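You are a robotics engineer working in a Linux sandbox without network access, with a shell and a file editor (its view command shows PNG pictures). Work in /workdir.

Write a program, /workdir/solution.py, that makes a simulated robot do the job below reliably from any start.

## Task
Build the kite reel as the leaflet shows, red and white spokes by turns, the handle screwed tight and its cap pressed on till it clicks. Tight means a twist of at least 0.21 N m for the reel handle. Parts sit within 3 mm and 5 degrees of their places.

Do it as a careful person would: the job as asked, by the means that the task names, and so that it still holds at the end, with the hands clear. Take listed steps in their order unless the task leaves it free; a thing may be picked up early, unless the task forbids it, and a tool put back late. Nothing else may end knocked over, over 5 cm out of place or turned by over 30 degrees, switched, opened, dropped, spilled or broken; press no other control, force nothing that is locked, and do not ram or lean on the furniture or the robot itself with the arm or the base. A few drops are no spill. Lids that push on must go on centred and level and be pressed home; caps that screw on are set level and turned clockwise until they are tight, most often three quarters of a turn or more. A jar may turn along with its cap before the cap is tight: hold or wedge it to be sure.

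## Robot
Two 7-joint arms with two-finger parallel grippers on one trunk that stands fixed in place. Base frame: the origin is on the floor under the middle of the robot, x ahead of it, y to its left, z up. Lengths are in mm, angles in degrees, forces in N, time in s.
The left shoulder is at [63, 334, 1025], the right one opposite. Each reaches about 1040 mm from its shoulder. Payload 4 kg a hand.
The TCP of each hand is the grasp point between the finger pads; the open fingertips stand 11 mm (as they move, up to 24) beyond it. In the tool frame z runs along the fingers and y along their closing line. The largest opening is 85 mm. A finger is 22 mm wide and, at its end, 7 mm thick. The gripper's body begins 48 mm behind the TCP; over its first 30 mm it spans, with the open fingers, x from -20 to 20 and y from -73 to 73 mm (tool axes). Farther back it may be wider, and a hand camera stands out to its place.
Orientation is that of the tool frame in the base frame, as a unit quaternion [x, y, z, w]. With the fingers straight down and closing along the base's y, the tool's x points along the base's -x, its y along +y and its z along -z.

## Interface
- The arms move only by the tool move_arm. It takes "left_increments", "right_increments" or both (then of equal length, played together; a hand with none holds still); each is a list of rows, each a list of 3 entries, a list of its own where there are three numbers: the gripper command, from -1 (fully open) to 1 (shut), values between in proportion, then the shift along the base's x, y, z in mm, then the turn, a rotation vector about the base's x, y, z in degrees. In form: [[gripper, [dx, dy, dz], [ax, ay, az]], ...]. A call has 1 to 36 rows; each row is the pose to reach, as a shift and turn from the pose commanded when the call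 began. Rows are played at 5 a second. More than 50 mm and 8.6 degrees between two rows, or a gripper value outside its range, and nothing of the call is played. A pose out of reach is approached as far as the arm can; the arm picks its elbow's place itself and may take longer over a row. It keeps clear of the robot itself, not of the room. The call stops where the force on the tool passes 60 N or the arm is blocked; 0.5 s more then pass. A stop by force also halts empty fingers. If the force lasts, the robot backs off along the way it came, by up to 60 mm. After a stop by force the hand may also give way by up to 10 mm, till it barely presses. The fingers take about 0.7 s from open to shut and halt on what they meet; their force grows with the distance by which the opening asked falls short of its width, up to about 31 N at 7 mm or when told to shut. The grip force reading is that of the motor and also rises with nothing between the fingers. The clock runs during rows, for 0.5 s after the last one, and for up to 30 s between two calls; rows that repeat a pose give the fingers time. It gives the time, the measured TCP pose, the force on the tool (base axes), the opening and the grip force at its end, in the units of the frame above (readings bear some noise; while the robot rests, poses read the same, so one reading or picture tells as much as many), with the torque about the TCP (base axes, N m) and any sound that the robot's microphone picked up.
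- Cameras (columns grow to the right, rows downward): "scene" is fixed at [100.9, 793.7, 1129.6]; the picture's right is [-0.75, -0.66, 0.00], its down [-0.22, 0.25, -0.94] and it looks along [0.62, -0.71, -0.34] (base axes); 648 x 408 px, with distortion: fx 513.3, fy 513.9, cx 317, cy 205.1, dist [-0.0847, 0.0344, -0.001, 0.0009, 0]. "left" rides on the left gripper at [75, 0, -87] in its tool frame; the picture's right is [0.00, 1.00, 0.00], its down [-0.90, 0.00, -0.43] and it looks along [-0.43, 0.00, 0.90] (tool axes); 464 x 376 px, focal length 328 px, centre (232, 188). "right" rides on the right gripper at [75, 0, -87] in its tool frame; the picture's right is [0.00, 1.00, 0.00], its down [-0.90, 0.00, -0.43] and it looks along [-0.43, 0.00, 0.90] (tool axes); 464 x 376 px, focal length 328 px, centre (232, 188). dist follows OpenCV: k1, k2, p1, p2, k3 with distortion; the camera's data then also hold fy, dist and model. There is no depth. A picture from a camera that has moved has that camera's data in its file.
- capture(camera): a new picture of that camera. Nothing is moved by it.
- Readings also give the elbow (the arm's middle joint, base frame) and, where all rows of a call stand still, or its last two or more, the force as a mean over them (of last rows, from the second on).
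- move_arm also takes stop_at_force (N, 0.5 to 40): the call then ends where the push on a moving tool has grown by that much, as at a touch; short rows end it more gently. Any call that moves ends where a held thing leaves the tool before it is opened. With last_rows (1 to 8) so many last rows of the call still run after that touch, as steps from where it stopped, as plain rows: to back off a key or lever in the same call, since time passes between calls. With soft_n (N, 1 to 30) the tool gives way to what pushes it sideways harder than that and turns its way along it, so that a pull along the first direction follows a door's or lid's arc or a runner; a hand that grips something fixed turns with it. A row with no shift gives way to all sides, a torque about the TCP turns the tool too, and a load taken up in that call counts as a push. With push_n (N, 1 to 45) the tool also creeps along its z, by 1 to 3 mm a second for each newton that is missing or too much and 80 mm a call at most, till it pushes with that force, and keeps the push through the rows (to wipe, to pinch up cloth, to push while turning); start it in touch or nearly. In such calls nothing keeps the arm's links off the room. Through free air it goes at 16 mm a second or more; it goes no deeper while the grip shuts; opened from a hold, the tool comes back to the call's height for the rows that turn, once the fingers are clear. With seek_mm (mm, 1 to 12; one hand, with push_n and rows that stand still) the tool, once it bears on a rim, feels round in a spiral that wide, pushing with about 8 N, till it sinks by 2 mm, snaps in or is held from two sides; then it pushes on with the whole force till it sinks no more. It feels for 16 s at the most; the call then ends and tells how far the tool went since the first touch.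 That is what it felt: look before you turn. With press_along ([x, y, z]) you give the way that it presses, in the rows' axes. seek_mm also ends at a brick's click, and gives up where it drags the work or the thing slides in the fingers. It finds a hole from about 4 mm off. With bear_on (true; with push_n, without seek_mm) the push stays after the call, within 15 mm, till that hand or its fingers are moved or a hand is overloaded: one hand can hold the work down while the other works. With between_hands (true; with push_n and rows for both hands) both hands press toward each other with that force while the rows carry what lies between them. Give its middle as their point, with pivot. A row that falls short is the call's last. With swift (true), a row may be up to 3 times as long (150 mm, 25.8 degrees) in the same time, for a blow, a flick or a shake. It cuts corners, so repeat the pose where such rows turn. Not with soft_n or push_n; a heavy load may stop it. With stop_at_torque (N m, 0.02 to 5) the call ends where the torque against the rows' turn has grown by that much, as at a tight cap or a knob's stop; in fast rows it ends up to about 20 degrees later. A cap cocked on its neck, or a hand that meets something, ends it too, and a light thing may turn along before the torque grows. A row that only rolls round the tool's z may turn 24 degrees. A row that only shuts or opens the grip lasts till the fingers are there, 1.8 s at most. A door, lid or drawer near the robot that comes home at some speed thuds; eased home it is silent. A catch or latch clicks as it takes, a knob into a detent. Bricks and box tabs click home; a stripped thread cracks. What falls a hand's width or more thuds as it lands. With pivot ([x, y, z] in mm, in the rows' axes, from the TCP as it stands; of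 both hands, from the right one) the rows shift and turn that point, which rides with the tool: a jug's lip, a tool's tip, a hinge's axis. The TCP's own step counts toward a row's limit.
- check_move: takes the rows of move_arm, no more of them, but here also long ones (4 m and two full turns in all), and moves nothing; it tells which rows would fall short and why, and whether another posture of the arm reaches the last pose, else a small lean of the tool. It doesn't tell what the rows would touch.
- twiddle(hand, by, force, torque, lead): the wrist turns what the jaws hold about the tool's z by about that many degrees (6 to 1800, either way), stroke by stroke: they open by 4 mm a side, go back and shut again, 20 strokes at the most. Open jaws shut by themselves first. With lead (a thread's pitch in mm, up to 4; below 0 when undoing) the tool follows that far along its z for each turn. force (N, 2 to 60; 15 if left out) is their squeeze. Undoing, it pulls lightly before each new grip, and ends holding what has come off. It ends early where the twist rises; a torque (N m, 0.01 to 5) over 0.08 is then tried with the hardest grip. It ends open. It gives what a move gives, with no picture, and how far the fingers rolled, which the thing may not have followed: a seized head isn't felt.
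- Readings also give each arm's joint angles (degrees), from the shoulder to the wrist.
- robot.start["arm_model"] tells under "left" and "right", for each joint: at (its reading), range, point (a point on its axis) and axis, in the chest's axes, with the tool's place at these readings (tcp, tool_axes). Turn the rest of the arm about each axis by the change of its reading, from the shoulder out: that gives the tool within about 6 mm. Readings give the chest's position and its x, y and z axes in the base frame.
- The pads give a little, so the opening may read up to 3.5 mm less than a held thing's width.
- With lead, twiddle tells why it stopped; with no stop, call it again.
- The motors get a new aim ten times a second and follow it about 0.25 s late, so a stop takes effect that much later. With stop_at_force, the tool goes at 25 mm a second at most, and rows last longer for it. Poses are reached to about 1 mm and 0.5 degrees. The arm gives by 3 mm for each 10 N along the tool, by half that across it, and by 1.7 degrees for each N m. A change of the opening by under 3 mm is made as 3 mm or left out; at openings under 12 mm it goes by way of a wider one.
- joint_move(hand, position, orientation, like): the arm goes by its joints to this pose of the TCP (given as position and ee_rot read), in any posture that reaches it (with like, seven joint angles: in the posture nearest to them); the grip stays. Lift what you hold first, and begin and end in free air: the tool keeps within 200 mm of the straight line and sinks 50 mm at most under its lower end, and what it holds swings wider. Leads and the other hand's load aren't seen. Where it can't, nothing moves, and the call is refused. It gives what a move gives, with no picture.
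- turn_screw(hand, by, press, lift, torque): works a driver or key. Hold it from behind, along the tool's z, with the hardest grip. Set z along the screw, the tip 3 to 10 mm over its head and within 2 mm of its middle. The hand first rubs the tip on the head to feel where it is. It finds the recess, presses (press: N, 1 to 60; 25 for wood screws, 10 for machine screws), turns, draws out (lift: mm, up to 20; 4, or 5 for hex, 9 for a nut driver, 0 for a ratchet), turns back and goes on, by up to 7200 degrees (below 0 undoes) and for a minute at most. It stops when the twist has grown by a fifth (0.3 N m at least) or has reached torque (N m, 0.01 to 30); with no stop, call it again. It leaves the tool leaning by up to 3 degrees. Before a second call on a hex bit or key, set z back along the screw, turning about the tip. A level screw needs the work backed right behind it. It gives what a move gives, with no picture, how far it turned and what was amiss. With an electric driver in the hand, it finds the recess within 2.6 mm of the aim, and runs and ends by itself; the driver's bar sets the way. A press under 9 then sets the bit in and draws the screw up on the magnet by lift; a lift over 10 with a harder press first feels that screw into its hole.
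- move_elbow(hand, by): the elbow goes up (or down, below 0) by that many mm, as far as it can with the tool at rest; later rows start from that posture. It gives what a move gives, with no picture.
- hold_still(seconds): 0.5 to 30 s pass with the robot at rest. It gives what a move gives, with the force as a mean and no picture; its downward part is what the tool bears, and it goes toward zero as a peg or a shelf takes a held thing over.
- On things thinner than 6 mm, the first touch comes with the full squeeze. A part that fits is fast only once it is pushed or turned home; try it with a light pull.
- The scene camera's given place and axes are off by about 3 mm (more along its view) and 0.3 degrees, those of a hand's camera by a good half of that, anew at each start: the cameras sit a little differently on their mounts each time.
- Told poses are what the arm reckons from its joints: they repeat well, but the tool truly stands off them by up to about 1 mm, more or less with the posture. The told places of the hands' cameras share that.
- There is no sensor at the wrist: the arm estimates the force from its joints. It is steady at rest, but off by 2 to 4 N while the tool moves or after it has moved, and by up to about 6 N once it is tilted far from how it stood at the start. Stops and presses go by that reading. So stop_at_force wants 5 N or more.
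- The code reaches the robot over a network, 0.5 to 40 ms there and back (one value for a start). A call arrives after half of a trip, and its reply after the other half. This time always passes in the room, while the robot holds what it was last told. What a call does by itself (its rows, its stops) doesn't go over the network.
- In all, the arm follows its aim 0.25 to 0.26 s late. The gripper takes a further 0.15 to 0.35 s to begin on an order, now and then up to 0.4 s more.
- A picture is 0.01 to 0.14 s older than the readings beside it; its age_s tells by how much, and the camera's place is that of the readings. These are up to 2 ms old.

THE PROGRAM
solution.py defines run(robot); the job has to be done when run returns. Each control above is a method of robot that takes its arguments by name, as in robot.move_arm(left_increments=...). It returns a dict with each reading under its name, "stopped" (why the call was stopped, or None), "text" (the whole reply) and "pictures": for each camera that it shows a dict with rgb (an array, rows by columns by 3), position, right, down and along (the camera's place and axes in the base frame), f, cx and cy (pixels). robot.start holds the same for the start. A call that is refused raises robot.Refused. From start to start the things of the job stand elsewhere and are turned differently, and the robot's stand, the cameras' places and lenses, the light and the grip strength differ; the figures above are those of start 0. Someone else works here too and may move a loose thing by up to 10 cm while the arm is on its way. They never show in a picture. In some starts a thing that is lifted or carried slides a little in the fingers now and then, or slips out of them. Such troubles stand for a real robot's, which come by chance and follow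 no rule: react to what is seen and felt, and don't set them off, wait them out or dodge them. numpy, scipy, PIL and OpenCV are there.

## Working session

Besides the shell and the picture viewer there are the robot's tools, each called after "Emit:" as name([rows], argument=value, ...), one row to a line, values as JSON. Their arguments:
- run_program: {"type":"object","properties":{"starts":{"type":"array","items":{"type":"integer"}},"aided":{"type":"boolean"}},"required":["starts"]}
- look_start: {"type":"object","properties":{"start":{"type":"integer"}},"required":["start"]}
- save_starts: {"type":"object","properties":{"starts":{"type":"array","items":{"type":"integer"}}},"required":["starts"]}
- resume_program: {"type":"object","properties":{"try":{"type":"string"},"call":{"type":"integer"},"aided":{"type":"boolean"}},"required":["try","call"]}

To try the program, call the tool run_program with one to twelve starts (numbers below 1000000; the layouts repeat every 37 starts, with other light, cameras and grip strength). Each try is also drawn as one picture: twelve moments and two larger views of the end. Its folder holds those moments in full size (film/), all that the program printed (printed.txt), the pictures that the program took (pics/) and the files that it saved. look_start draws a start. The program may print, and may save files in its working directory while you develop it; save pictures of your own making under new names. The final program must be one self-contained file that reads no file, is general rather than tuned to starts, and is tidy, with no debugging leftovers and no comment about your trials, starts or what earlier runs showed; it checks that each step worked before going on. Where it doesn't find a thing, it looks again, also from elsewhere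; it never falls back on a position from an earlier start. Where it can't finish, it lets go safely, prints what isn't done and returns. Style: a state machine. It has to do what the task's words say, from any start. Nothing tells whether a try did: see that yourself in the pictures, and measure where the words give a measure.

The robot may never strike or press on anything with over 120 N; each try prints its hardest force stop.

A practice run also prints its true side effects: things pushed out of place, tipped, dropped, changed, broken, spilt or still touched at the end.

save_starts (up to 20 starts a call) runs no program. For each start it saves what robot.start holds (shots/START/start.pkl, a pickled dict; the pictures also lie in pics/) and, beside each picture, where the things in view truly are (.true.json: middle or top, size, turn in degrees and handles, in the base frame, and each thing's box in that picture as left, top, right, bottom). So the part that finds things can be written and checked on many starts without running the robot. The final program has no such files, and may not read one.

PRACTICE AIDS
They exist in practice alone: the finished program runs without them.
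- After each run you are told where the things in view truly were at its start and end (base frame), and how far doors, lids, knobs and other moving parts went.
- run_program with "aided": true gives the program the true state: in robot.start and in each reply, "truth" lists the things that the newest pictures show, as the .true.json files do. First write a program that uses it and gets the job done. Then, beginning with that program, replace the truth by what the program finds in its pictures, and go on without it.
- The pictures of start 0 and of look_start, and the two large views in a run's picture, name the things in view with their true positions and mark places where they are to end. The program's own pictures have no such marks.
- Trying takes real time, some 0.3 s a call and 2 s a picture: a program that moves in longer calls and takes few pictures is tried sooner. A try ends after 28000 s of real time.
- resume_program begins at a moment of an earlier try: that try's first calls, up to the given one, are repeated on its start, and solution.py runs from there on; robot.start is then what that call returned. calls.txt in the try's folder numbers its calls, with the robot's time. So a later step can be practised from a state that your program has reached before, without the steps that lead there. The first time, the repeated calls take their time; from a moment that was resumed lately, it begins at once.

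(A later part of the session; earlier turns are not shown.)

```bash
cd /workdir && cat src/p5.py
```

```text
# ---------------------------------------------------------------- the job

AXLE_TIP = 137.0
SEATS = {HUB: 15.0, DISC: 80.0, BEARING: 103.0, COLLAR: 112.0, HANDLE: 124.0, CAP: 214.0}
SPOKE_ENTRY, THREAD_LENGTH, CAP_BEAD = 10.0, 6.0, 1.5
TIGHT, FIRM = 0.21, 0.48
SLIDING = (HUB, BEARING, COLLAR)
ANY_SPIN = np.arange(0, 360, 15)
HOLE_SPINS = np.arange(0, 360, 60)
UPRIGHT_TILTS = (0, 12, -12, 25, -25)
RAISING_TILTS = (-62, -50, -40, 50, 62)
SIDE_TILTS = (90, -90, 110, -110, 70, -70)


def spoke_seat(hole):
    return Pose(SPOKE_CIRCLE * heading(60 * hole) + UP * (BASE.holes[1] - SPOKE_ENTRY))


class Job:
    """The state machine. A state does its step, checks it and names the next state."""

    TRIES = 12

    def __init__(self, robot):
        self.robot = robot
        self.bench = Bench()
        self.planner = Planner(self.bench)
        self.left, self.right = Arm(robot, 'left'), Arm(robot, 'right')
        self.reel_lost = False
        self.state = 'survey'
        self.steps = {
            'survey': self.survey,
            'disc with axle': self.bring_base,
            'hub': self.fit_hub,
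            **{f'red spoke {n + 1}': functools.partial(self.fit_spoke, RED_SPOKE, 2 * n)
               for n in range(3)},
            **{f'white spoke {n + 1}': functools.partial(self.fit_spoke, WHITE_SPOKE, 2 * n + 1)
               for n in range(3)},
            'all spokes checked': self.check_spokes,
            'drilled disc': self.fit_disc,
            'ball bearing': lambda: self.fit_on_axle(BEARING, drop=2.0),
            'brass collar': lambda: self.fit_on_axle(COLLAR),
            'handle set on': self.set_handle_on,
            'handle run down': self.run_handle_down,
            'handle tight': self.tighten_handle,
            'cap set on': self.set_cap_on,
            'cap pressed home': self.press_cap}

    def run(self):
        states = list(self.steps)
        tries, faulted = dict.fromkeys(states, 0), False
        while self.state != 'done' and tries[self.state] < self.TRIES:
            tries[self.state] += 1
            try:
                if faulted:
                    self.recover()
                following = self.steps[self.state]()
                self.state = following or (states + ['done'])[states.index(self.state) + 1]
                faulted = False
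            except Exception as fault:
                print(f'{self.state}: {fault}')
                tries[self.state] += getattr(fault, 'gravity', 1) - 1
                faulted = True
        if self.state == 'done':
            print('the kite reel is built')
        else:
            print('not done:', ', '.join(states[states.index(self.state):]))
        self.finish()

    def recover(self):
        """After a fault: an empty hand opens and rises clear of whatever is near it. A load
        that has slid far down may have pushed the reel."""
        for arm in (self.right, self.left):
            height = arm.pose.p[2] - self.bench.board_top
            if arm.load is None and height < 270:
                if arm.command > 0 and arm.gap > 3:
                    arm.open_to(arm.gap + 14)
                rise = max(135 - height, 20)
                arm.rise(rise if arm.strain(arm.pose.moved(UP * rise)) < np.inf else 20)
        if self.left.load is not None and self.left.by_the_end:
            self.left.rise(20)
            self.review()
        if self.reel_lost:
            self.find_reel()

    def finish(self):
        """Puts down whatever is still held and takes the hands clear."""
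        for arm in (self.left, self.right):
            for step in (self.set_aside, self.set_down_here, self.park):
                try:
                    step(arm)
                except Exception as fault:
                    print(f'clearing the {arm.side} hand: {fault}')

    # ---- moving about

    def other(self, arm):
        return self.right if arm is self.left else self.left

    def parking(self, arm):
        return Pose(arm.shoulder + [380, np.sign(arm.shoulder[1]) * 170, 10], tool_axes(0))

    def park(self, arm):
        if self.bench.board is not None and flat_distance(arm.pose.p, self.parking(arm).p) > 20:
            self.travel(arm, self.parking(arm), alone=False)

    def travel(self, arm, goal, alone=True):
        """Takes the hand over everything to the goal, or as low above it as is clear."""
        if alone and abs(goal.p[1] - self.other(arm).pose.p[1]) < 400:
            self.park(self.other(arm))
        poses = self.planner.way(arm, goal)
        doubtful = np.linalg.norm(turn_of(goal.R @ arm.pose.R.T)) > 60 or abs(arm.joints[4]) > 80
        flipped = arm.joints[5] < 0 and flat_distance(goal.p, arm.pose.p) > 30
        if not flipped and (not doubtful or arm.reaches(poses)):
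            arm.play(poses)
            return
        arm.go(self.airy(arm, arm.pose, arm.pose.R), 20.0)
        above = self.airy(arm, goal, goal.R)
        try:
            arm.swing_to(above)
        except self.robot.Refused:
            stages = arm.route(above, 25.0)
            for stage in stages[::-5][::-1]:
                arm.swing_to(stage)
        arm.play(self.planner.way(arm, goal))

    def airy(self, arm, pose, R):
        """A pose in reach, high above the parts, over or short of the given one."""
        high = Pose([*pose.p[:2], self.bench.board_top + 290], R)
        inward = -heading(arm.azimuth(pose.p))
        options = [high.moved(inward * back) for back in (0, 40, 80, 120)]
        return next((option for option in options if arm.strain(option) < np.inf), options[-1])

    def view_of(self, arm, point, yaw, tilt, distance):
        """The hand's pose from which its camera has the point a little above the middle."""
        axes = tool_axes(yaw, tilt)
        return Pose(point - axes @ (CAMERA + [-0.33 * distance, 0, distance]), axes)

    def look_from_two_sides(self, point, arm=None):
        arms = [arm] if arm else sorted((self.left, self.right),
                                        key=lambda arm: flat_distance(arm.shoulder, point))
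        for arm in arms:
            facing = arm.azimuth(point)
            for tilt in (20, 35):
                poses = [self.view_of(arm, point, facing, tilt, 250).turned(
                    turn(heading(facing) * swing), point) for swing in (-22, 22)]
                if arm.strain(*poses) < np.inf and arm.load is None:
                    self.travel(arm, poses[0])
                    arm.open_to(arm.OPEN)
                    views = [arm.look()]
                    self.travel(arm, poses[1])
                    return views + [arm.look()]
        return []

    def look_over_table(self, dx=0, dy=0, tilt=25):
        views = []
        for arm, ys in ((self.right, (-420, -230, -40)), (self.left, (160, 360, 560))):
            poses = [Pose([565 + dx, y + dy, self.bench.board_top + 276], tool_axes(0, tilt))
                     for y in ys]
            poses = [pose for pose in poses if arm.strain(pose) < np.inf]
            if arm.load is not None or not poses:
                continue
            if self.bench.board is None:
                arm.swing_to(poses[0])
            else:
                self.park(self.other(arm))
                self.travel(arm, poses[0])
            arm.open_to(arm.OPEN)
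            for pose in poses:
                arm.go(pose)
                views.append(arm.look())
            arm.go(self.parking(arm))
        return views

    # ---- finding things

    def survey(self):
        bench, views = self.bench, []
        bench.board = None
        for arm in (self.left, self.right):
            arm.swing_to(self.parking(arm))
        for shift in ((0, 0), (90, 95)):
            views += self.look_over_table(*shift)
            bench.find_discs(views)
            for shape in SPOKES:
                bench.find([thing for thing in bench.things if thing.shape is shape], views)
            if len(bench.known()) >= 8:
                break
        bench.place_board()
        for thing in bench.known():
            bench.settle(thing, within=13.0)
        for arm in (self.left, self.right):
            own = [view for view in views if view.side == arm.side]
            gains = bench.colour_gains(own)
            arm.gains = arm.gains * gains
            for view in own:
                view.balance(gains)
        for shape in (BEARING, CAP, HANDLE, HUB, COLLAR):
            things = [bench.one(shape)]
            bench.find(things, views) or bench.find(things, views, 'fallen')
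        for disc in (bench.base, bench.disc):
            if disc.pose is None:
                self.locate(disc)
        for arm in (self.right, self.left):
            self.calibrate(arm, min(bench.base, bench.disc,
                                    key=lambda disc: flat_distance(disc.middle, arm.shoulder)))
        for view in views:
            view.camera = view.told * getattr(self, view.side).mount_error
        for thing in bench.known(bench.base, bench.disc):
            thing.pose = fit_pose(thing.views, thing, bench.known(thing), [4, 4, 1, 0.3, 0.3, 1], 5)
        bench.place_board()
        for thing in bench.known():
            bench.settle(thing)

    def calibrate(self, arm, disc):
        """Finds how the camera sits on the hand, from views of a disc with the wrist rolled."""
        facing = arm.azimuth(disc.middle)
        options = [tool_axes(facing, tilt) for tilt in (0, 10, 20, 30)]
        options = [Pose(disc.pose.p - 225 * axes[:, 2], axes) for axes in options]
        above = min(options, key=lambda pose: arm.strain(pose) + 0.1 * angle_between(pose.axis, -UP))
        self.travel(arm, above * Pose([0, 0, 0], turn([0, 0, -100])))
        views = [arm.look()]
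        for _ in range(2):
            arm.roll(100)
            arm.stay()
            views.append(arm.look())
        others = self.bench.known(disc)

        def place(x, view):
            return nudge(x[6:], disc.pose.p), view.told * Pose(x[:3], turn(x[3:6]))

        spread = [3, 3, 5, 0.3, 0.3, 0.2, 5, 5, 0.1, 0.1, 0.1, 2]
        x = fit_edges(views, [disc], others, place, spread, 9.0)
        mount_error = Pose(x[:3], turn(x[3:6]))
        model = Thing(disc.shape, nudge(x[6:], disc.pose.p) * disc.pose)
        for view in views:
            view.camera = view.told * mount_error
        if min(judge([view], model, others) for view in views) < self.bench.SURE:
            disc.lose()
            raise Fault(f'the {disc.shape.name} was not where it had been seen')
        arm.mount_error, disc.pose = mount_error, model.pose

    def spot(self, thing, views):
        """Looks for a lost thing in the views; tells whether it was found."""
        for kind in ('usual', 'fallen', 'leaning'):
            if thing.shape.holes:
                self.bench.find_discs(views, kind)
            else:
                self.bench.find([thing], views, kind)
            if thing.pose is not None:
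                return True
        return False

    def study(self, thing):
        """Measures height and slope of a thing that does not simply stand on the board. Tells
        whether it is there."""
        bench = self.bench
        inside = bench.beyond_board(thing.middle) < -min(thing.shape.size + 5, 40)
        if inside and thing.lean < 5 and abs(thing.pose.p[2] - bench.board_top) < 3:
            return True
        views = self.look_from_two_sides(thing.middle)
        if not views:
            return True
        score, pose = bench.refine(thing, thing.pose, views, views[0])
        if score < bench.SURE:
            thing.refute()
            return self.spot(thing, views)
        thing.pose, thing.views = pose, views
        bench.settle(thing)
        return True

    def locate(self, thing):
        """Makes sure where a loose thing is: looks where it was last seen, then all over the table."""
        if thing.pose is not None and self.study(thing):
            return
        looks = [functools.partial(self.look_over_table, *where)
                 for where in ((0, 0, 25), (90, 95, 25), (110, -60, 45))]
        if thing.last_seen is not None:
            near = np.array([*thing.last_seen[:2], self.bench.board_top + 20])
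            looks.insert(0, functools.partial(self.look_from_two_sides, near))
        if not any(self.spot(thing, look()) and self.study(thing) for look in looks):
            thing.false_finds.clear()
            raise NotFound(f'the {thing.shape.name} was not found', gravity=5)

    def watch_reel(self, view):
        """Updates the reel's place from the view; it is a fault if that has changed much."""
        if not self.bench.follow_reel(view):
            self.reel_lost = not self.bench.search_reel(view, 130)
            raise Fault('the reel is not to be seen' if self.reel_lost else 'the reel has been moved')

    def find_reel(self):
        """Looks for the reel from both sides of where it was, then all over the table."""
        near = self.bench.base.middle
        for look in (lambda: self.look_from_two_sides(near), self.look_over_table):
            if any(self.bench.search_reel(view, 250) for view in look()):
                self.reel_lost = False
                return
        raise Fault('the reel was not found')

    def look_at_reel(self, arm, above=0.0):
        """Looks at the reel from over its top, or as near to that as the arm reaches."""
        bench = self.bench
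        top = max(thing.skin[:, 2].max() for thing in [bench.base, *bench.fitted()])
        over = np.array([*bench.base.pose.p[:2], max(top, bench.board_top + above) + 50])
        facing = arm.azimuth(over)
        poses = [Pose(over - back * heading(facing), tool_axes(facing, tilt))
                 for back, tilt in ((25, 8), (40, 16), (70, 28), (120, 45), (170, 58))]
        self.travel(arm, next((pose for pose in poses if arm.strain(pose) < 5), poses[-1]))
        return arm.look()

    # ---- taking and putting

    def pick(self, arm, thing, grasp):
        """Takes the thing, which is looked at again from near by and between the fingers."""
        bench, shape, grip, away = self.bench, thing.shape, grasp.grip, grasp.away
        thing.pose, tool = grasp.pose, grasp.pose * grip
        if arm.gap < grasp.gap - 2 or arm.gap > grasp.gap + 3:
            arm.open_to(grasp.gap)
        starts = [tool.moved(away * distance) for distance in range(30, 130, 10)]
        obstacles = bench.obstacles()
        self.travel(arm, next((start for start in starts if arm.strain(start) < np.inf
                               and self.planner.is_clear(arm, start, obstacles)), starts[0]))
        view = arm.look()
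        thing.bad_grips.append(tool.R)
        if not bench.follow(thing, view):
            thing.refute()
            self.spot(thing, [view])
            raise Fault(f'the {shape.name} was not where it had been seen')
        if flat_distance(thing.pose.p, grasp.pose.p) > 9:
            raise Fault(f'the {shape.name} has moved')
        tool = thing.pose * grip
        way_in = away * (arm.pose.p[2] - tool.p[2]) / away[2]
< truncated lines 335-533 >
...= self.left
        for attempt in range(3):
            tool = self.line_up(seat, entry + 4, spins, drop)
            stages = [(max(entry - 5, drop), 1.5), (drop + 3, 5.0), (drop - 2.0 * (drop < 5), 1.5)]
            for height, step in stages:
                goal = tool.moved(UP * height)
                if arm.pose.p[2] > goal.p[2] + 1 and arm.feel_to(goal, force=9.0, step=step):
                    break
            if attempt > 0 and arm.pose.p[2] - tool.p[2] > entry - 3:
                arm.stay(3, push_n=12.0, seek_mm=4.0, press_along=[0, 0, -1])
                if drop + slack < arm.pose.p[2] - tool.p[2] < entry - 3:
                    arm.feel_to(Pose([*arm.pose.p[:2], tool.p[2] + drop - 1], arm.pose.R), 12.0)
            left_over = arm.pose.p[2] - tool.p[2]
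            if left_over < drop + slack or arm.heard_click or attempt == 2 and left_over < entry - 4:
                return
            print(f'the {arm.load.shape.name} stays {left_over:.1f} mm too high')
            arm.go(Pose([*arm.pose.p[:2], tool.p[2] + entry + 14], arm.pose.R), 8.0)
            self.review()
            if arm.load.shape is DISC:
                self.watch_reel(self.look_at_reel(self.right))
        thing = arm.load
        self.set_aside(arm)
        thing.lose()
        raise Fault(f'the {thing.shape.name} does not go home', gravity=2)

    def seat_miss(self, thing, seat, view, heights=(0.0,), sure=Bench.LIKELY):
        """How far above its seat the view shows the thing; infinite if it is not there."""
        others, seated = self.bench.known(thing), self.bench.base.pose * seat
        models = [Thing(thing.shape, seated.moved(UP * height)) for height in heights]
        model = max(models, key=lambda model: judge([view], model, others))
        model.pose = fit_pose([view], model, others, [0.4, 0.4, 3, 0.3, 0.3, 1], 6.0)
        return model.pose.p[2] - seated.p[2] if judge([view], model, others) > sure else np.inf

    def sits(self, thing, seat, entry):
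        """Whether the thing, which no hand holds, is in its place. One that hangs above its
        place is noted there, to be taken again. Parts that slide down the axle by their own
        weight get a wide margin, as their height shows poorly from above."""
        bench, lowest = self.bench, -THREAD_LENGTH * (thing.shape is HANDLE)
        margin = 11.0 if thing.shape in SLIDING else 3.5
        for above, heights in ((0, [0.0]), (230, np.arange(lowest, entry + 3, 3.0))):
            thing.seat = seat
            bench.set_reel(bench.base.pose)
            view = self.look_at_reel(self.left, above)
            if not bench.follow_reel(view):
                thing.lose()
                self.watch_reel(view)
            miss = self.seat_miss(thing, seat, view, heights)
            if lowest - margin < miss < margin:
                thing.seat = seat
                bench.set_reel(bench.base.pose)
                return True
        thing.pose, thing.seat = (bench.base.pose * seat).moved(UP * min(miss, entry)), None
        if miss == np.inf:
            thing.lose()
        return False

    def fell_home(self, thing, seat, entry):
        """Whether a lost thing has fallen into its place."""
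        if thing.pose is not None or thing.last_seen is None:
            return False
        return (flat_distance(thing.last_seen, (self.bench.base.pose * seat).p) < 12
                and self.sits(thing, seat, entry))

    def fit(self, thing, seat, entry, tilts, spins, drop=0.0, slack=2.0):
        """Takes the thing to its seat on the reel, and makes sure that it sits there."""
        if self.fell_home(thing, seat, entry):
            return
        goal = (self.bench.base.pose * seat).moved(UP * drop)
        try:
            self.fetch(thing, goal, tilts, spins, entry + 15 - drop)
        except NotFound:
            if self.sits(thing, seat, entry):
                return
            raise
        self.insert(seat, entry, spins, drop, slack)
        self.let_go(self.left)
        if not self.sits(thing, seat, entry):
            raise Fault(f'the {thing.shape.name} does not sit in its place')

    # ---- the steps

    def base_too_far(self):
        return flat_distance(self.bench.base.pose.p, self.left.shoulder) > 648

    def bring_base(self):
        """Brings the disc with the axle well into the left hand's reach, if it is not there."""
        base, arm = self.bench.base, self.left
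        if base.pose is None:
            self.set_aside(arm)
            self.locate(base)
        goals = self.free_goals(base, level_attitude(base.pose.R))
        if not goals and (arm.load is base or self.base_too_far()):
            raise Fault('there is no room in reach for the disc with the axle', gravity=4)
        if arm.load is not base:
            if not self.base_too_far():
                return None
            self.set_aside(arm, keep_free=[Thing(BASE, goals[0][1])])
            plan = self.planner.plan(arm, base, UPRIGHT_TILTS, goals[:1], ANY_SPIN, 20)
            if plan is None:
                raise Fault('no way to bring the disc with the axle into reach')
            self.pick(arm, base, plan[0])
        self.put_down(arm, resting_pose(BASE, level_attitude(base.pose.R), goals[0][1].p), [0])
        self.watch_reel(self.look_at_reel(arm))
        return 'disc with axle'

    def fit_hub(self):
        return 'disc with axle' if self.base_too_far() else self.fit_on_axle(HUB, 9.0, 8.0)

    def fit_on_axle(self, shape, drop=0.0, slack=2.0):
        height, tilts = SEATS[shape], UPRIGHT_TILTS + RAISING_TILTS * (shape in (BEARING, COLLAR))
        self.fit(self.bench.one(shape), Pose(UP * height), AXLE_TIP - height, tilts,
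                 HOLE_SPINS if shape.holes else ANY_SPIN, drop, slack)

    def spoke_in(self, hole):
        return next((thing for thing in self.bench.fitted()
                     if flat_distance(thing.seat.p, spoke_seat(hole).p) < 1), None)

    def reach_round(self, height, width, roll):
        """Puts the open left hand round what stands on the reel's axis at this height, with its
        wrist rolled to this angle."""
        arm, base = self.left, self.bench.base

        def around():
            return Pose(base.pose.out(UP * height), turn_onto(arm.pose.axis, -UP) @ arm.pose.R)

        if np.linalg.norm(arm.pose.p - around().p) > 8:
            arm.open_to(width + 24)
            self.travel(arm, Pose(around().p, tool_axes(arm.azimuth(base.middle))))
            self.watch_reel(arm.look())
            arm.go(Pose([*around().p[:2], arm.pose.p[2]], around().R))
            if arm.feel_to(around()):
                raise Fault('the fingers met the top of the reel')
        arm.roll(roll - arm.joints[6])
        arm.aim(around(), 0.7)

    def present_hole(self, hole):
        """Turns the reel by its axle until the hole lies on the far side, toward the rack. A
        spoke that slips on its way there has the rack and the reel between it and the table's
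        near edge."""
        arm, bench = self.left, self.bench
        wanted = bearing_of(bench.board.R[:, 0]) + 35 - 60 * hole
        angle = wrap(wanted - bearing_of(bench.base.pose.R[:, 0]))
        if abs(angle) < 30 or arm.load is not None:
            return
        self.reach_round(AXLE_TIP - 8, BASE.width, angle / 2)
        arm.shut()
        if abs(arm.gap - BASE.width) > 3.5:
            raise Fault('the fingers did not close on the axle')
        arm.roll(-angle, step=12.0)
        bench.set_reel(bench.base.pose * Pose([0, 0, 0], turn(UP * angle)))
        arm.open_to(BASE.width + 24)
        view = arm.look()
        self.watch_reel(view)
        bench.count_holes(view)

    def fit_spoke(self, shape, hole):
        if self.spoke_in(hole) is None:
            loose = [thing for thing in self.bench.things if thing.shape is shape and thing.seat is None]
            thing = min(loose, key=lambda thing: -1 if thing is self.left.load or thing.pose is None
                        else flat_distance(thing.middle, self.bench.base.middle))
            self.present_hole(hole)
            self.fit(thing, spoke_seat(hole), SPOKE_ENTRY, UPRIGHT_TILTS, ANY_SPIN, slack=5.0)

    def check_spokes(self):
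        """Makes sure that no spoke has been knocked out, before the drilled disc covers them."""
        view = self.look_at_reel(self.left)
        self.watch_reel(view)
        for hole in range(6):
            thing, seat = self.spoke_in(hole), spoke_seat(hole)
            if thing is None or (self.seat_miss(thing, seat, view) > 3
                                 and not self.sits(thing, seat, SPOKE_ENTRY)):
                return 'red spoke 1'
        return None

    def fit_disc(self):
        """A disc that has fallen or has not gone home may have knocked spokes out. It is put
        aside, and they are checked again."""
        disc = self.bench.disc
        if disc.last_seen is None:
            return self.fit_on_axle(DISC)
        self.set_aside(self.left)
        self.set_aside(self.right)
        self.fell_home(disc, Pose(UP * SEATS[DISC]), AXLE_TIP - SEATS[DISC])
        disc.seat = None
        self.locate(disc)
        if flat_distance(disc.middle, self.bench.base.middle) < 160 and not self.relay(disc):
            disc.lose()
            raise Fault('no way to take the drilled disc off the reel', gravity=2)
        disc.last_seen = None
        return 'all spokes checked'

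    def set_handle_on(self):
        height = SEATS[HANDLE] + THREAD_LENGTH
        self.fit(self.bench.one(HANDLE), Pose(UP * height), AXLE_TIP - height, (0, 12), ANY_SPIN)

    def take_handle(self, roll):
        height = self.bench.one(HANDLE).seat.p[2] + HANDLE.grip_height + HANDLE.grip_depth
        self.reach_round(height, HANDLE.width, roll)

    def grip_handle(self):
        self.left.shut()
        if abs(self.left.gap - HANDLE.width) > 3:
            self.bench.one(HANDLE).lose()
            raise Fault('the fingers did not close on the handle')

    def handle_height(self):
        """Opens the left hand and looks at the reel and the handle. Gives how far the handle
        has still to go down, and how far the reel has turned."""
        bench, handle = self.bench, self.bench.one(HANDLE)
        self.left.open_to(HANDLE.width + 12)
        view, before = self.left.look(), bench.base.pose
        self.watch_reel(view)
        miss = self.seat_miss(handle, Pose(UP * SEATS[HANDLE]), view, np.arange(THREAD_LENGTH + 1), 0.15)
        if miss == np.inf:
            raise Fault('the handle is not to be seen on the axle')
        handle.seat = Pose(UP * (SEATS[HANDLE] + np.clip(miss, 0, THREAD_LENGTH)))
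        bench.set_reel(bench.base.pose)
        return miss, turn_of(bench.base.pose.R @ before.R.T)[2]

    def run_handle_down(self):
        """Turns the handle clockwise, stroke by stroke, until it is down or the reel turns along."""
        if self.bench.one(HANDLE).seat is None:
            return 'handle set on'
        for _ in range(9):
            self.take_handle(-135)
            self.grip_handle()
            self.left.roll(270, sink=1.2)
            to_go, turned = self.handle_height()
            if to_go < (2.0 if abs(turned) > 12 else 0.3):
                return None
        raise Fault('the handle does not go down')

    def holding_pose(self):
        """Where the shut right hand, coming from the side, has a fingertip on the upper disc."""
        arm, disc = self.right, self.bench.disc
        top = disc.pose.out(UP * DISC.holes[1])
        poses = []
        for yaw in arm.azimuth(top) + np.arange(20, 91, 10):
            axes = tool_axes(yaw + 180, -50)
            poses.append(Pose(top - 70 * heading(yaw) - axes @ [11, 0, finger_length(0)], axes))
        return min(poses, key=lambda pose: arm.strain(pose, pose.moved(UP * 30 - 90 * pose.axis)))

    def hold_reel(self, touch):
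        """Presses on the upper disc, so that the reel cannot turn."""
        arm = self.right
        arm.shut()
        self.travel(arm, touch.moved(UP * 15 - 90 * touch.axis), alone=False)
        arm.go(touch.moved(UP * 15), 15.0)
        if not arm.feel_to(touch.moved(UP * -8), force=7.0, step=2.0):
            raise Fault('the right hand found nothing to hold down')
        arm.stay(6, push_n=28.0, bear_on=True, press_along=[0, 0, -1])

    def release_reel(self):
        arm = self.right
        if flat_distance(arm.pose.p, self.bench.base.pose.p) < 130:
            arm.rise(30)
            arm.go(arm.pose.moved(-90 * arm.pose.axis), 20.0)
        self.park(arm)

    def tighten_handle(self):
        """With the reel held down, twists the handle slowly to feel that it is tight, then
        on until it is firm or the pads slip on it."""
        arm = self.left
        self.release_reel()
        if self.bench.one(HANDLE).seat is None:
            return 'handle set on'
        facing_away = Pose(arm.pose.p, tool_axes(bearing_of(self.holding_pose().axis)))
        first_roll = np.clip(arm.posture(facing_away)[0][6] - 50, -135, 0)
        self.take_handle(first_roll)
        self.hold_reel(self.holding_pose())
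        tight_strokes = 0
        for _ in range(10):
            self.grip_handle()
            tight = arm.twist(41, 6.0, TIGHT + 0.08)
            if not (tight and arm.twist(35, 6.0, FIRM)):
                arm.twist(65, 22.0, FIRM)
            to_go, turned = self.handle_height()
            tight_strokes += tight and to_go < 2 and abs(turned) < 4
            if tight_strokes == 2:
                self.release_reel()
                return None
            self.take_handle(first_roll)
        raise Fault('the handle does not get tight')

    def set_cap_on(self):
        """Lets the cap down onto the bead of the handle's peg."""
        height = SEATS[CAP] + CAP_BEAD
        self.fit(self.bench.one(CAP), Pose(UP * height), SEATS[HANDLE] + HANDLE.height - height,
                 UPRIGHT_TILTS + RAISING_TILTS, ANY_SPIN, drop=3.0)

    def press_cap(self):
        """Presses on the cap with the shut fingers until it clicks, and looks that it is home."""
        arm, cap = self.left, self.bench.one(CAP)
        if cap.seat is None:
            return 'cap set on'
        top = cap.pose.out(UP * CAP.height)
        touch = Pose(top + UP * finger_length(0), tool_axes(arm.azimuth(top)))
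        arm.shut()
        self.travel(arm, touch)
        arm.aim(touch.moved(UP * 10))
        arm.feel_to(touch.moved(UP * 3), force=7.0, step=2.0)
        for force in (22.0, 33.0):
            arm.stay(12, push_n=force)
            if arm.heard_click:
                break
        arm.rise(30)
        arm.open_to(CAP.width + 14)
        view = self.look_at_reel(arm)
        self.watch_reel(view)
        miss = self.seat_miss(cap, Pose(UP * SEATS[CAP]), view)
        if miss > 4:
            cap.lose()
        if miss > (2.5 if arm.heard_click else 0.8):
            raise Fault('the cap has not clicked home')
        return None


def run(robot):
    Job(robot).run()
```

```bash
cd /workdir && cat mock.py && cat devhook.py
```

```text
# kinematic dry run of the planning on the true layouts (no pictures)
exec(open('/workdir/dev.py').read())
class Refused(Exception): pass
class Mock:
    Refused=Refused
    def __init__(s,n):
        s.start=pickle.load(open('/workdir/shots/%d/start.pkl'%n,'rb')); s.st=dict(s.start); s.rows=0; s.bad=[]
    def set(s,side,pose,cmd=None):
        arm=getattr(s.job,side); j,strain=arm.posture(pose)
        if strain==np.inf: s.bad.append((s.job.state,side,pose.p.round().tolist(),j.round().tolist()))
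        s.st[side+'_position']=pose.p; s.st[side+'_ee_rot']=Rotation.from_matrix(pose.R).as_quat(); s.st[side+'_joint angles']=j*arm.senses
    def move_arm(s,**k):
        side='left' if 'left_increments' in k else 'right'; arm=getattr(s.job,side); rows=k[side+'_increments']
        assert len(rows)<=36
        prev=[0,[0,0,0],[0,0,0]]
        for r in rows:
            d=np.linalg.norm(np.subtract(r[1],prev[1])); tv=turn_of(turn(r[2])@turn(prev[2]).T); a=np.linalg.norm(tv)
            assert d<=50 and (a<=8.6 or (a<24 and abs(unit(tv)@arm.pose.axis)>.999)),(d,a)
            prev=r; s.set(side,Pose(arm.pose.p+r[1],turn(r[2])@arm.pose.R))
        s.rows+=len(rows)+2.5
        s.st[side+'_finger_gap']=(1-rows[-1][0])/2*85.3 if rows[-1][0]<1 else s.width
        return dict(s.st,text='',stopped=None)
    def check_move(s,**k): return dict(text='ok')
    def joint_move(s,hand,position,orientation,like):
        s.set(hand,Pose(position,Rotation.from_quat(orientation).as_matrix())); return dict(s.st,text='',stopped=None)
def layout(n):
    T={}
    for f in glob.glob('/workdir/shots/%d/**/*.true.json'%n,recursive=True):
        d=json.load(open(f))
        for t in (d if isinstance(d,list) else d['things']): T[(t['name'],round(t['centre'][1]/24) if 'spoke' in t['name'] else 0)]=t
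    return list(T.values())
def make(n,log=True):
    m=Mock(n); j=m.job=Job(m); b=j.bench; T=layout(n)
    for t in T:
        if t['name'] in SH:
            th=next((x for x in b.things if x.shape is SH[t['name']] and x.pose is None),None)
            if th is None: continue
            th.pose=truething(t).pose
    b.place_board()
    for a in (j.left,j.right): a.swing_to(j.parking(a))
    return m,j,b
Arm.look=lambda s:None; Arm.measure_hold=lambda s,v:None; Bench.follow=lambda *a,**k:True; Bench.follow_reel=lambda *a,**k:True
Bench.count_holes=lambda *a:None
_ph=Job.present_hole
def ph(s,h): s.robot.width=10; _ph(s,h)
Job.present_hole=ph
Bench.shows_reel=lambda *a:True; Job.seat_miss=lambda *a:0.; Bench.refine=lambda s,t,p,v,f:(1,p)
_pick=Job.pick
def pick(s,arm,t,*a):
    s.robot.width=t.shape.width; _pick(s,arm,t,*a); s.robot.log.append('%s:%s(%.0f)'%(arm.side[0],t.shape.name.split()[-1] if t.shape is not BASE else 'BASE',angle_between(arm.pose.axis,-UP))+(str(arm.joints[3:].round()) if t.shape is HANDLE and arm.side=='right' else ''))
Job.pick=pick
_lg=Job.let_go
def lg(s,arm):
    if arm.side=='right': s.robot.log.append('r>'+str(arm.joints[3:].round()))
    _lg(s,arm)
Job.let_go=lg
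_hr=Job.hold_reel
def hr(s,t):
    s.robot.log.append('rhold%.0f'%bearing_of(t.axis)+str(s.right.posture(t)[0][3:].round())); _hr(s,t)
Job.hold_reel=hr
if __name__=='__main__':
  for n in map(int,sys.argv[1:]):
    t0=time.time(); m,j,b=make(n); m.log=[]
    miss=[t.shape.name for t in b.things if t.pose is None]
    if miss: print(n,'missing',miss); continue
    def down():
        j.take_handle(-135); j.left.roll(270); b.one(HANDLE).seat=Pose(UP*124); b.set_reel(b.base.pose)
    def tight():
        arm=j.left; m.width=0
        try: j.tighten_handle()
        except Fault: pass
        j.release_reel()
    def press():
        try: m.width=0; j.press_cap()
        except Fault: pass
    j.steps['handle run down']=down; j.steps['handle tight']=tight; j.steps['cap pressed home']=press; j.state='disc with axle'; j.TRIES=2
    j.run()
    print(n,'t=%.0f cpu=%.0f'%(m.rows/5,time.time()-t0),b.base.pose.p.round(),' '.join(x for x in m.log if x[0]=='r' or not x.endswith('(0)') or 'BASE' in x))
    seen=set()
    for x in m.bad:
        if x[:2] not in seen: seen.add(x[:2]); print('    out of reach',x)


# ======== development logging (not part of the final program)
import pickle as _pk, time as _tm, traceback as _tb
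np.set_printoptions(precision=1,suppress=True,linewidth=220)
_print=print; _LOG=[]; _OUT=[]
def print(*a):
    t=' '.join(map(str,a))
    if not _LOG: _LOG.append(open('log.txt','w'))
    _LOG[0].write(t+'\n'); _LOG[0].flush()
    if t.startswith('   INJ'): _OUT.append('INJ '+t.split(' of ')[1].split(' at ')[0])
    elif not t.startswith((' ','==')): _OUT.append(t.split(': ')[-1].replace('the ','')[:46])
_SH={'reel disc with axle':BASE,'reel hub':HUB,'drilled reel disc':DISC,'ball bearing':BEARING,'brass collar':COLLAR,'red spoke':RED_SPOKE,'white spoke':WHITE_SPOKE,'reel handle':HANDLE,'handle cap':CAP}
_S=dict(truth=[],calls=0,clock=0,views=[],job=None)
class _R:
    def __init__(s,r): s.r=r; s.start=r.start; s.Refused=r.Refused
    def __getattr__(s,n):
        f=getattr(s.r,n)
        def g(**k):
            _S['calls']+=1
            r=_inject(f,k) if n=='move_arm' and _S.get('drop') else f(**k)
            if r.get('truth'): _S['truth']=r['truth']
            _S['clock']=r.get('clock',_S['clock'])
            t=_S['text']=r['text']
            if 'heard' in t: print('      #%d'%_S['calls'],[l for l in t.split('\n') if 'heard' in l])
            if r.get('stopped') and 'as much as was asked' not in r['stopped'] and 'amount asked' not in r['stopped']: print('      #%d'%_S['calls'],r['stopped'][:150])
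            if n=='check_move' and 'short' in t: print('      #%d'%_S['calls'],t[:200])
            if n=='joint_move' and _S['calls']>14: print('      #%d joint_move'%_S['calls'])
            return r
        return g
_INJ=dict(@INJ@)
def _inject(f,k):
    arm,share=_S.pop('drop'); key=arm.side+'_increments'; rows=k[key]; i=min(1+int(share*min(len(rows),15)),len(rows)-1)
    o=1-2*min(arm.gap+12,85)/85.3
    rows=[[1.0 if n<i else o,*r[1:]] for n,r in enumerate((rows+rows[-1:]*3)[:min(i+4,36)])]
    f(**{key:rows}); r=f(**{key:[[1.0,[0,0,0],[0,0,0]]]*2}); _S['calls']+=1
    print('   INJECTED drop of',arm.load.shape.name,'at',r[arm.side+'_position'],'row',i)
    r['stopped']='the held thing left the tool'
    return r
_PL=Arm.play
def _pl(s,poses):
    if s.load is not None and len(poses)>4 and s.load.shape is not BASE:
        rng=_S.setdefault('rng',np.random.default_rng(int(abs(s.pose.p.sum())*1000)))
        name=s.load.shape.name.split()[-1]; cnt=_S.setdefault('cnt',{})
        if cnt.get(name,0)<_INJ.get(name,(0,0))[1] and rng.random()<_INJ[name][0] and flat_distance(poses[-1].p,s.pose.p)>25:
            cnt[name]=cnt.get(name,0)+1; _S['drop']=(s,rng.random()*0.75)
    _PL(s,poses)
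Arm.play=_pl
_PK=Job.pick
def _pk2(s,arm,t,g):
    _PK(s,arm,t,g)
    if t.shape in SPOKES and t.lean<5 and 'tenon' in _INJ:
        rng=_S.setdefault('rng',np.random.default_rng(int(abs(arm.pose.p.sum())*1000))); cnt=_S.setdefault('cnt',{})
        if cnt.get('tenon',0)<_INJ['tenon'][1] and rng.random()<_INJ['tenon'][0]:
            cnt['tenon']=cnt.get('tenon',0)+1; h=arm.hold
            arm.open_to(30); arm.rise(23+3*rng.random()); arm.shut(); arm.load,arm.hold=t,h
            print('   INJECTED grip of tenon at',arm.gap)
Job.pick=_pk2
def _err(t):
    L=[x for x in _S['truth'] if _SH.get(x['name']) is t.shape]
    if t.pose is None: return 'lost'
    if not L: return t.middle
    x=min(L,key=lambda x:np.linalg.norm(np.array(x['centre'])-t.middle))
    return 'err%s lean %.1f/%s'%(t.middle-x['centre'],t.lean,x['tilt'])+(' spin %.1f'%wrap(bearing_of(t.pose.R[:,0])-x['yaw'],60) if t.shape.holes else '')
def _wrap(cls,name,after=None,before=None):
    f=getattr(cls,name)
    def g(s,*a,**k):
        if before: print('   #%d'%_S['calls'],name,before(s,*a,**k))
        r=f(s,*a,**k)
        if after:
            m=after(s,r,*a,**k)
            if m is not None: print('   #%d'%_S['calls'],name,m)
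        return r
    setattr(cls,name,g)
def _look(s,v):
    j=_S['job']
    _S['views'].append(dict(n=_S['calls'],side=s.side,tool=(s.pose.p,s.pose.R),gap=s.gap,gains=s.gains,mount=(s.mount_error.p,s.mount_error.R),truth=_S['truth'],load=s.load and j.bench.things.index(s.load),
        things=[None if t.pose is None else (t.pose.p,t.pose.R) for t in j.bench.things],seats=[t.seat is not None for t in j.bench.things],board=j.bench.board and (j.bench.board.p,j.bench.board.R)))
_wrap(Arm,'look',_look)
_wrap(Job,'calibrate',lambda s,r,arm,d:'%s %s %s %s'%(arm.side,arm.mount_error.p,np.round(turn_of(arm.mount_error.R),2).tolist(),_err(d)))
_wrap(Job,'study',lambda s,r,t:'%s %s'%(t.shape.name,_err(t)) if t.pose is None or t.shape in (CAP,HANDLE,HUB) or t.lean>3 else None)
_wrap(Job,'pick',lambda s,r,arm,t,*a:'%s %s at %s tilt %.0f J7 %.0f gap %.1f hold %s %s'%(arm.side,t.shape.name,arm.pose.p,angle_between(arm.pose.axis,-UP),arm.joints[6],arm.gap,arm.hold.p,_err(t)))
_MH=Arm.measure_hold
def _mh(s,v):
    h=s.hold; j0=_J([v],s.load,[]); _MH(s,v)
    print('   #%d measure_hold judge %.2f -> %.2f turn %.1f hold %s %s'%(_S['calls'],j0,_J([v],s.load,[]),angle_between(h.axis,s.hold.axis),s.hold.p,_err(s.load)))
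Arm.measure_hold=_mh
_wrap(Job,'seated_hand',lambda s,r,seat:_S.update(seated=r))
_wrap(Bench,'follow_reel',lambda s,r,v:'%s %.2f %s %.1f %s'%(r,_S['j'],s.base.pose.p,bearing_of(s.base.pose.R[:,0]),_err(s.base)))
_wrap(Job,'insert',lambda s,r,*a,**k:'depth %.1f F %s'%(s.left.pose.p[2]-_S['seated'].p[2],s.left.force))
_wrap(Job,'put_down',lambda s,r,arm,g,*a:'%s %s'%(arm.pose.p,g.p))
_wrap(Job,'seat_miss',lambda s,r,t,*a:'%s %.2f %.1f'%(t.shape.name,_S['j'],r))
_wrap(Job,'handle_height',lambda s,r:'%.1f %.1f free %.2f '%(*r,s.left.torque[2])+str([(x['yaw'],x['centre']) for x in _S['truth'] if x['name'] in('reel handle','reel disc with axle')]))
_J=judge
def judge(*a,**k):
    _S['j']=_J(*a,**k); return _S['j']
_wrap(Bench,'follow',lambda s,r,t,v,**k:'%s %.2f %s'%(t.shape.name,_S['j'],_err(t)) if _S['j']<0.5 or not r else None)
_wrap(Job,'spot',lambda s,r,t,v:'%s %s'%(t.shape.name,_err(t)))
_wrap(Arm,'twist',lambda s,r,*a:'%s %s J7 %.0f T %.2f'%(a,r,s.joints[6],s.torque[2]))
_wrap(Job,'grip_handle',lambda s,r:'J7 %.0f grip %s'%(s.left.joints[6],re.search(r'left_gripper_force: *([-\d.]+)',_S['text']).group(1)) if s.state=='handle tight' else None)
_CA=Arm.check_arrival
def _ca(s,g):
    try: _CA(s,g)
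    except Fault:
        print('      #%d at'%_S['calls'],s.pose.p,'goal',g.p,'ang %.1f'%np.linalg.norm(turn_of(s.pose.R@g.R.T)),s.joints,s.posture(g)[0]); raise
Arm.check_arrival=_ca
_wrap(Job,'travel',lambda s,r,arm,g,**k:'%s %s want %s'%(arm.side,arm.joints,arm.posture(arm.pose)[0]) if abs(arm.joints[4])>90 or arm.joints[5]<20 or abs(arm.joints[2])>80 or abs(arm.joints[6])>150 else None)
_wrap(Arm,'stay',lambda s,r,*a,**k:'%s %s F %s'%(k,s.pose.p,s.force) if k else None)
_wrap(Bench,'colour_gains',lambda s,r,v:np.round(r,2).tolist())
_wrap(Bench,'count_holes',lambda s,r,v:'%.1f'%bearing_of(s.base.pose.R[:,0]))
_wrap(Arm,'shut',lambda s,r:'gap %.1f'%s.gap if 3<s.gap<14 else None)
_wrap(Job,'hold_reel',lambda s,r,t:'%s F %s'%(s.right.pose.p,s.right.force))
def _P(p): return None if p is None else (p.p,p.R)
def _Q(p): return None if p is None else Pose(*p)
def _save(j,n):
    b=j.bench
    d=dict(clock=_S['clock'],where=j.left.pose.p,state=n,calls=_S['calls'],start=_S['start'],things=[(_P(t.pose),_P(t.seat),t.last_seen) for t in b.things],board=_P(b.board),top=b.board_top,
      arms=[(_P(a.mount_error),a.command,a.load and b.things.index(a.load),_P(a.hold)) for a in (j.left,j.right)],truth=_S['truth'])
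    _pk.dump(d,open('state_%d.pkl'%_S['calls'],'wb'))
def run(robot):
    t0=_tm.time(); r=_R(robot); d=None
    if robot.start['clock']>0:
        import glob
        L=[_pk.load(open(f,'rb')) for f in open('/workdir/resume.txt').read().split()]
        d=min(L,key=lambda d:abs(d.get('clock',0)-robot.start['clock'])+np.linalg.norm(np.subtract(d.get('where',robot.start['left_position']),robot.start['left_position'])))
        r.start={**d['start'],**robot.start}; _S['calls']=d['calls']; _S['truth']=d['truth']
    _S['start']={k:v for k,v in r.start.items() if k not in('pictures','truth')}
    j=_S['job']=Job(r)
    if d:
        b=j.bench; j.state=d['state']; b.board=_Q(d['board']); b.board_top=d['top']
        for t,(p,s,l) in zip(b.things,d['things']): t.pose,t.seat,t.last_seen=_Q(p),_Q(s),l
        if b.base.pose is not None: b.set_reel(b.base.pose)
        for a,(m,c,l,h) in zip((j.left,j.right),d['arms']): a.mount_error,a.command,a.load,a.hold=_Q(m),c,None if l is None else b.things[l],_Q(h)
    for n,f in list(j.steps.items()):
        def g(n=n,f=f):
            print('== %s #%d t=%.0f real=%.0f'%(n,_S['calls'],_S['clock'],_tm.time()-t0))
            _pk.dump(_S['views'],open('views.pkl','wb')); _save(j,n)
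            try: return f()
            except (Fault,robot.Refused): raise
            except Exception: print(_tb.format_exc()); raise
        j.steps[n]=g
    try: j.run()
    except Exception: print(_tb.format_exc())
    print('end #%d t=%.0f real=%.0f'%(_S['calls'],_S['clock'],_tm.time()-t0))
    _print('; '.join('%s%s'%(k,' x%d'%n if n>1 else '') for k,n in ((k,len(list(g))) for k,g in itertools.groupby(_OUT)))[-600:])
    _pk.dump(_S['views'],open('views.pkl','wb'))
```

```bash
cd /workdir && (timeout 550 python3 mock.py 0 1 2 3 4 5 6 7 8 9 10 11 12 13 14 15 16 17 > /tmp/m1.txt 2>&1 & timeout 550 python3 mock.py 18 19 20 21 22 23 24 25 26 27 28 29 30 31 32 33 34 35 36 > /tmp/m2.txt 2>&1; wait); cat /tmp/m1.txt /tmp/m2.txt | cut -c1-220
```

```text
the kite reel is built
0 t=494 cpu=15 [633. 148. 744.] r:handle(28)[ 81. -30.  60. 132.] r>[ 84. -73.  67. -36.] rhold100[56. 55. 68. 69.] l:cap(12)
the kite reel is built
1 t=568 cpu=17 [638. 118. 744.] l:disc(12) r:handle(0)[ 56.  -0.  63. -40.] r>[ 80.  -0.  48. -88.] r:handle(28)[ 74. -31.  61. 125.] r>[61. 54. 88. 43.] rhold98[60. 56. 67. 67.] r:cap(0) r>[77. -0. 49. 32.]
the kite reel is built
2 t=534 cpu=16 [638. 119. 744.] l:disc(12) r:handle(14)[  66.   16.   60. -110.] r>[59. 54. 88. 44.] rhold98[61. 56. 67. 66.] r:cap(0) r>[ 75.  -0.  50. 108.]
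the kite reel is built
3 t=548 cpu=15 [638. 120. 744.] l:disc(25) r:handle(28)[ 92. -48.  21.  78.] r>[60. 54. 88. 43.] rhold98[60. 56. 67. 67.] r:cap(0) r>[77. -0. 50. 32.]
the kite reel is built
4 t=495 cpu=14 [647. 115. 744.] l:hub(12) l:disc(25) r:handle(28)[ 96. -47.  39. 117.] r>[57. 54. 89. 45.] rhold98[60. 56. 67. 67.] l:cap(12)
the kite reel is built
5 t=546 cpu=16 [645. 113. 744.] l:disc(12) r:handle(28)[ 91. -16.  11.  22.] r>[58. 54. 88. 44.] rhold98[60. 56. 67. 67.] r:cap(15) r>[75. 15. 52. 76.]
the kite reel is built
6 t=582 cpu=17 [631. 118. 744.] l:BASE(0) r:handle(0)[71. -0. 54. 23.] r>[ 83.  -0.  46. -88.] r:handle(28)[ 77. -32.  59. 126.] r>[59. 54. 88. 44.] rhold99[62. 56. 67. 65.] r:cap(0) r>[ 76.  -0.  50. 107.]
the kite reel is built
7 t=494 cpu=14 [638. 120. 744.] r:handle(28)[ 33. -17.  95. 144.] r>[61. 54. 88. 43.] rhold98[61. 56. 67. 67.] l:cap(25)
the kite reel is built
8 t=557 cpu=14 [638. 120. 744.] l:disc(12) r:handle(0)[ 54.  -0.  64. -42.] r>[ 80.  -0.  48. -88.] r:handle(28)[ 74. -31.  61. 125.] r>[61. 54. 88. 43.] rhold98[60. 56. 67. 67.] l:cap(12)
the kite reel is built
9 t=571 cpu=16 [630. 116. 744.] l:hub(28) r:handle(28)[101.  62.  13. -84.] r>[60. 54. 88. 44.] rhold98[63. 56. 67. 65.] r:cap(0) r>[ 76.  -0.  50. 108.]
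the kite reel is built
10 t=539 cpu=15 [632. 109. 744.] l:disc(25) r:handle(28)[  83.   35.   53. -122.] r>[63. 53. 88. 42.] rhold98[64. 57. 66. 65.] r:cap(24) r>[80. -0. 48. 32.]
the kite reel is built
11 t=540 cpu=15 [639. 114. 744.] r:disc(0) r>[ 81.  -0.  48. -15.] r:handle(28)[ 86. -32.  56. 134.] r>[62. 54. 87. 42.] rhold98[61. 56. 67. 66.] l:cap(12)
the kite reel is built
12 t=538 cpu=16 [638.  70. 744.] l:disc(12) r:handle(28)[104.  72.  10. -91.] r>[62. 51. 89. 41.] rhold95[69. 57. 65. 62.] r:cap(0) r>[82. -0. 46. 29.]
the kite reel is built
13 t=561 cpu=16 [633. 112. 744.] l:handle(40) rhold98[63. 56. 66. 65.] r:cap(0) r>[79. -0. 48. 32.]
the kite reel is built
14 t=539 cpu=16 [629. 117. 744.] l:hub(12) l:disc(12) r:handle(28)[  72.   35.   55. -111.] r>[60. 53. 88. 43.] rhold99[63. 56. 67. 65.] r:cap(0) r>[77. -0. 49. 17.]
the kite reel is built
15 t=494 cpu=15 [683. 228. 744.] l:hub(12) r:handle(28)[ 57.  32.  46. -73.] r>[59. 67. 74. 52.] rhold92[45. 56. 61. 83.] l:cap(12)
the kite reel is built
16 t=491 cpu=14 [638. 170. 744.] r:handle(28)[ 68. -31.  62. 121.] r>[46. 56. 90. 52.] rhold101[51. 55. 69. 72.] l:cap(25)
the kite reel is built
17 t=566 cpu=17 [638. 120. 744.] l:disc(12) r:handle(0)[62. -0. 59.  9.] r>[ 80.  -0.  48. -88.] r:handle(28)[ 74. -31.  61. 125.] r>[61. 54. 88. 43.] rhold98[61. 56. 67. 67.] r:cap(0) r>[ 73.  -0.  52. 108.]
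the kite reel is built
18 t=516 cpu=14 [638.  70. 744.] l:disc(12) r:handle(40)[  76.   38.   69. -139.] r>[61. 51. 90. 41.] rhold95[68. 57. 65. 62.] l:cap(12)
the kite reel is built
19 t=539 cpu=16 [644. 121. 744.] l:disc(25) r:handle(28)[ 90.  48.  25. -83.] r>[58. 54. 88. 45.] rhold98[59. 56. 67. 68.] r:cap(0) r>[76. -0. 50. 32.]
the kite reel is built
20 t=492 cpu=15 [638. 130. 744.] l:disc(25) r:handle(28)[ 51. -26.  77. 125.] r>[ 88. -74.  67. -33.] rhold99[59. 56. 67. 68.] l:cap(12)
the kite reel is built
21 t=491 cpu=14 [643. 163. 744.] l:hub(12) l:handle(28) rhold101[51. 55. 69. 72.] l:cap(12)
the kite reel is built
22 t=550 cpu=17 [658. 142. 744.] l:BASE(0) l:disc(12) r:handle(28)[ 54. -26.  76. 126.] r>[51. 55. 89. 49.] rhold99[51. 55. 69. 72.] r:cap(0) r>[79. -0. 48.  1.]
the kite reel is built
23 t=494 cpu=16 [651. 222. 744.] l:disc(12) r:handle(28)[  78.   35.   55. -121.] r>[65. 66. 74. 48.] rhold93[56. 59. 59. 76.] l:cap(12)
the kite reel is built
24 t=541 cpu=16 [636.  63. 744.] l:disc(12) r:handle(28)[  54.   31.   65. -106.] r>[62. 51. 90. 40.] rhold95[70. 58. 65. 61.] r:cap(0) r>[ 83.  -0.  46. 103.]
the kite reel is built
25 t=551 cpu=15 [647. 171. 744.] l:BASE(0) l:hub(12) r:handle(0)[ 44.  -0.  69. -66.] r>[ 69.  -0.  54. -86.] r:handle(28)[ 61. -29.  68. 122.] r>[46. 56. 90. 52.] rhold101[48. 54. 70. 74.] l:cap(25)
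the kite reel is built
26 t=537 cpu=16 [638.  70. 744.] l:disc(12) r:handle(28)[  94.   48.   36. -109.] r>[61. 51. 90. 41.] rhold95[68. 57. 65. 62.] r:cap(0) r>[81. -0. 47. 29.]
the kite reel is built
27 t=493 cpu=14 [636. 114. 744.] l:disc(12) r:handle(28)[ 114.   83.   20. -124.] r>[61. 53. 88. 42.] rhold98[62. 56. 67. 66.] l:cap(25)
the kite reel is built
28 t=567 cpu=18 [596.  44. 744.] l:BASE(0) l:disc(25) r:handle(28)[ 75. -38.  46. 100.] r>[ 54. -70.  69. -58.] rhold105[65. 52. 75. 58.] r:cap(12) r>[  30.  -12.   71. -111.]
the kite reel is built
29 t=531 cpu=16 [638. 120. 744.] l:disc(12) r:handle(28)[  42.   20.   86. -137.] r>[57. 54. 89. 45.] rhold98[61. 56. 67. 67.] r:cap(0) r>[77. -0. 49. 32.]
the kite reel is built
30 t=542 cpu=15 [634. 130. 744.] l:BASE(12) l:disc(25) r:handle(28)[ 48. -16.  87. 149.] r>[57. 54. 89. 45.] rhold99[60. 56. 67. 67.] l:cap(12)
the kite reel is built
31 t=560 cpu=16 [637. 122. 744.] r:handle(0)[81. -0. 48. -6.] r>[ 84.  -0.  45. -30.] r:handle(28)[ 111.   81.   18. -117.] r>[58. 54. 88. 44.] rhold98[60. 56. 67. 67.] r:cap(0) r>[75. -0. 51. 32.]
the kite reel is built
32 t=574 cpu=17 [638. 120. 744.] l:disc(12) r:handle(20)[107.  26.  12. 139.] r>[ 77. -24.  55. -62.] r:handle(28)[ 74. -31.  61. 125.] r>[61. 54. 88. 43.] rhold98[61. 56. 67. 67.] r:cap(0) r>[77. -0. 49. 32.]
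the kite reel is built
33 t=554 cpu=17 [631. 122. 744.] l:BASE(12) l:disc(12) r:handle(28)[ 65. -30.  65. 121.] r>[61. 54. 87. 43.] rhold99[62. 56. 67. 66.] r:cap(0) r>[77. -0. 49. 33.]
the kite reel is built
34 t=515 cpu=14 [638. 120. 744.] l:disc(12) r:handle(28)[ 113.   86.   17. -120.] r>[57. 54. 89. 45.] rhold98[61. 56. 67. 67.] l:cap(12)
the kite reel is built
35 t=547 cpu=19 [634. 130. 744.] l:BASE(0) l:disc(12) r:handle(28)[  36.   25.   85. -124.] r>[56. 54. 89. 46.] rhold99[59. 56. 67. 67.] r:cap(0) r>[73. -0. 52. 18.]
the kite reel is built
36 t=526 cpu=15 [638. 120. 744.] l:disc(12) r:handle(28)[100. -60.  19.  93.] r>[56. 54. 89. 46.] rhold98[60. 56. 67. 67.] r:cap(0) r>[ 72.  -0.  52. 108.]
```

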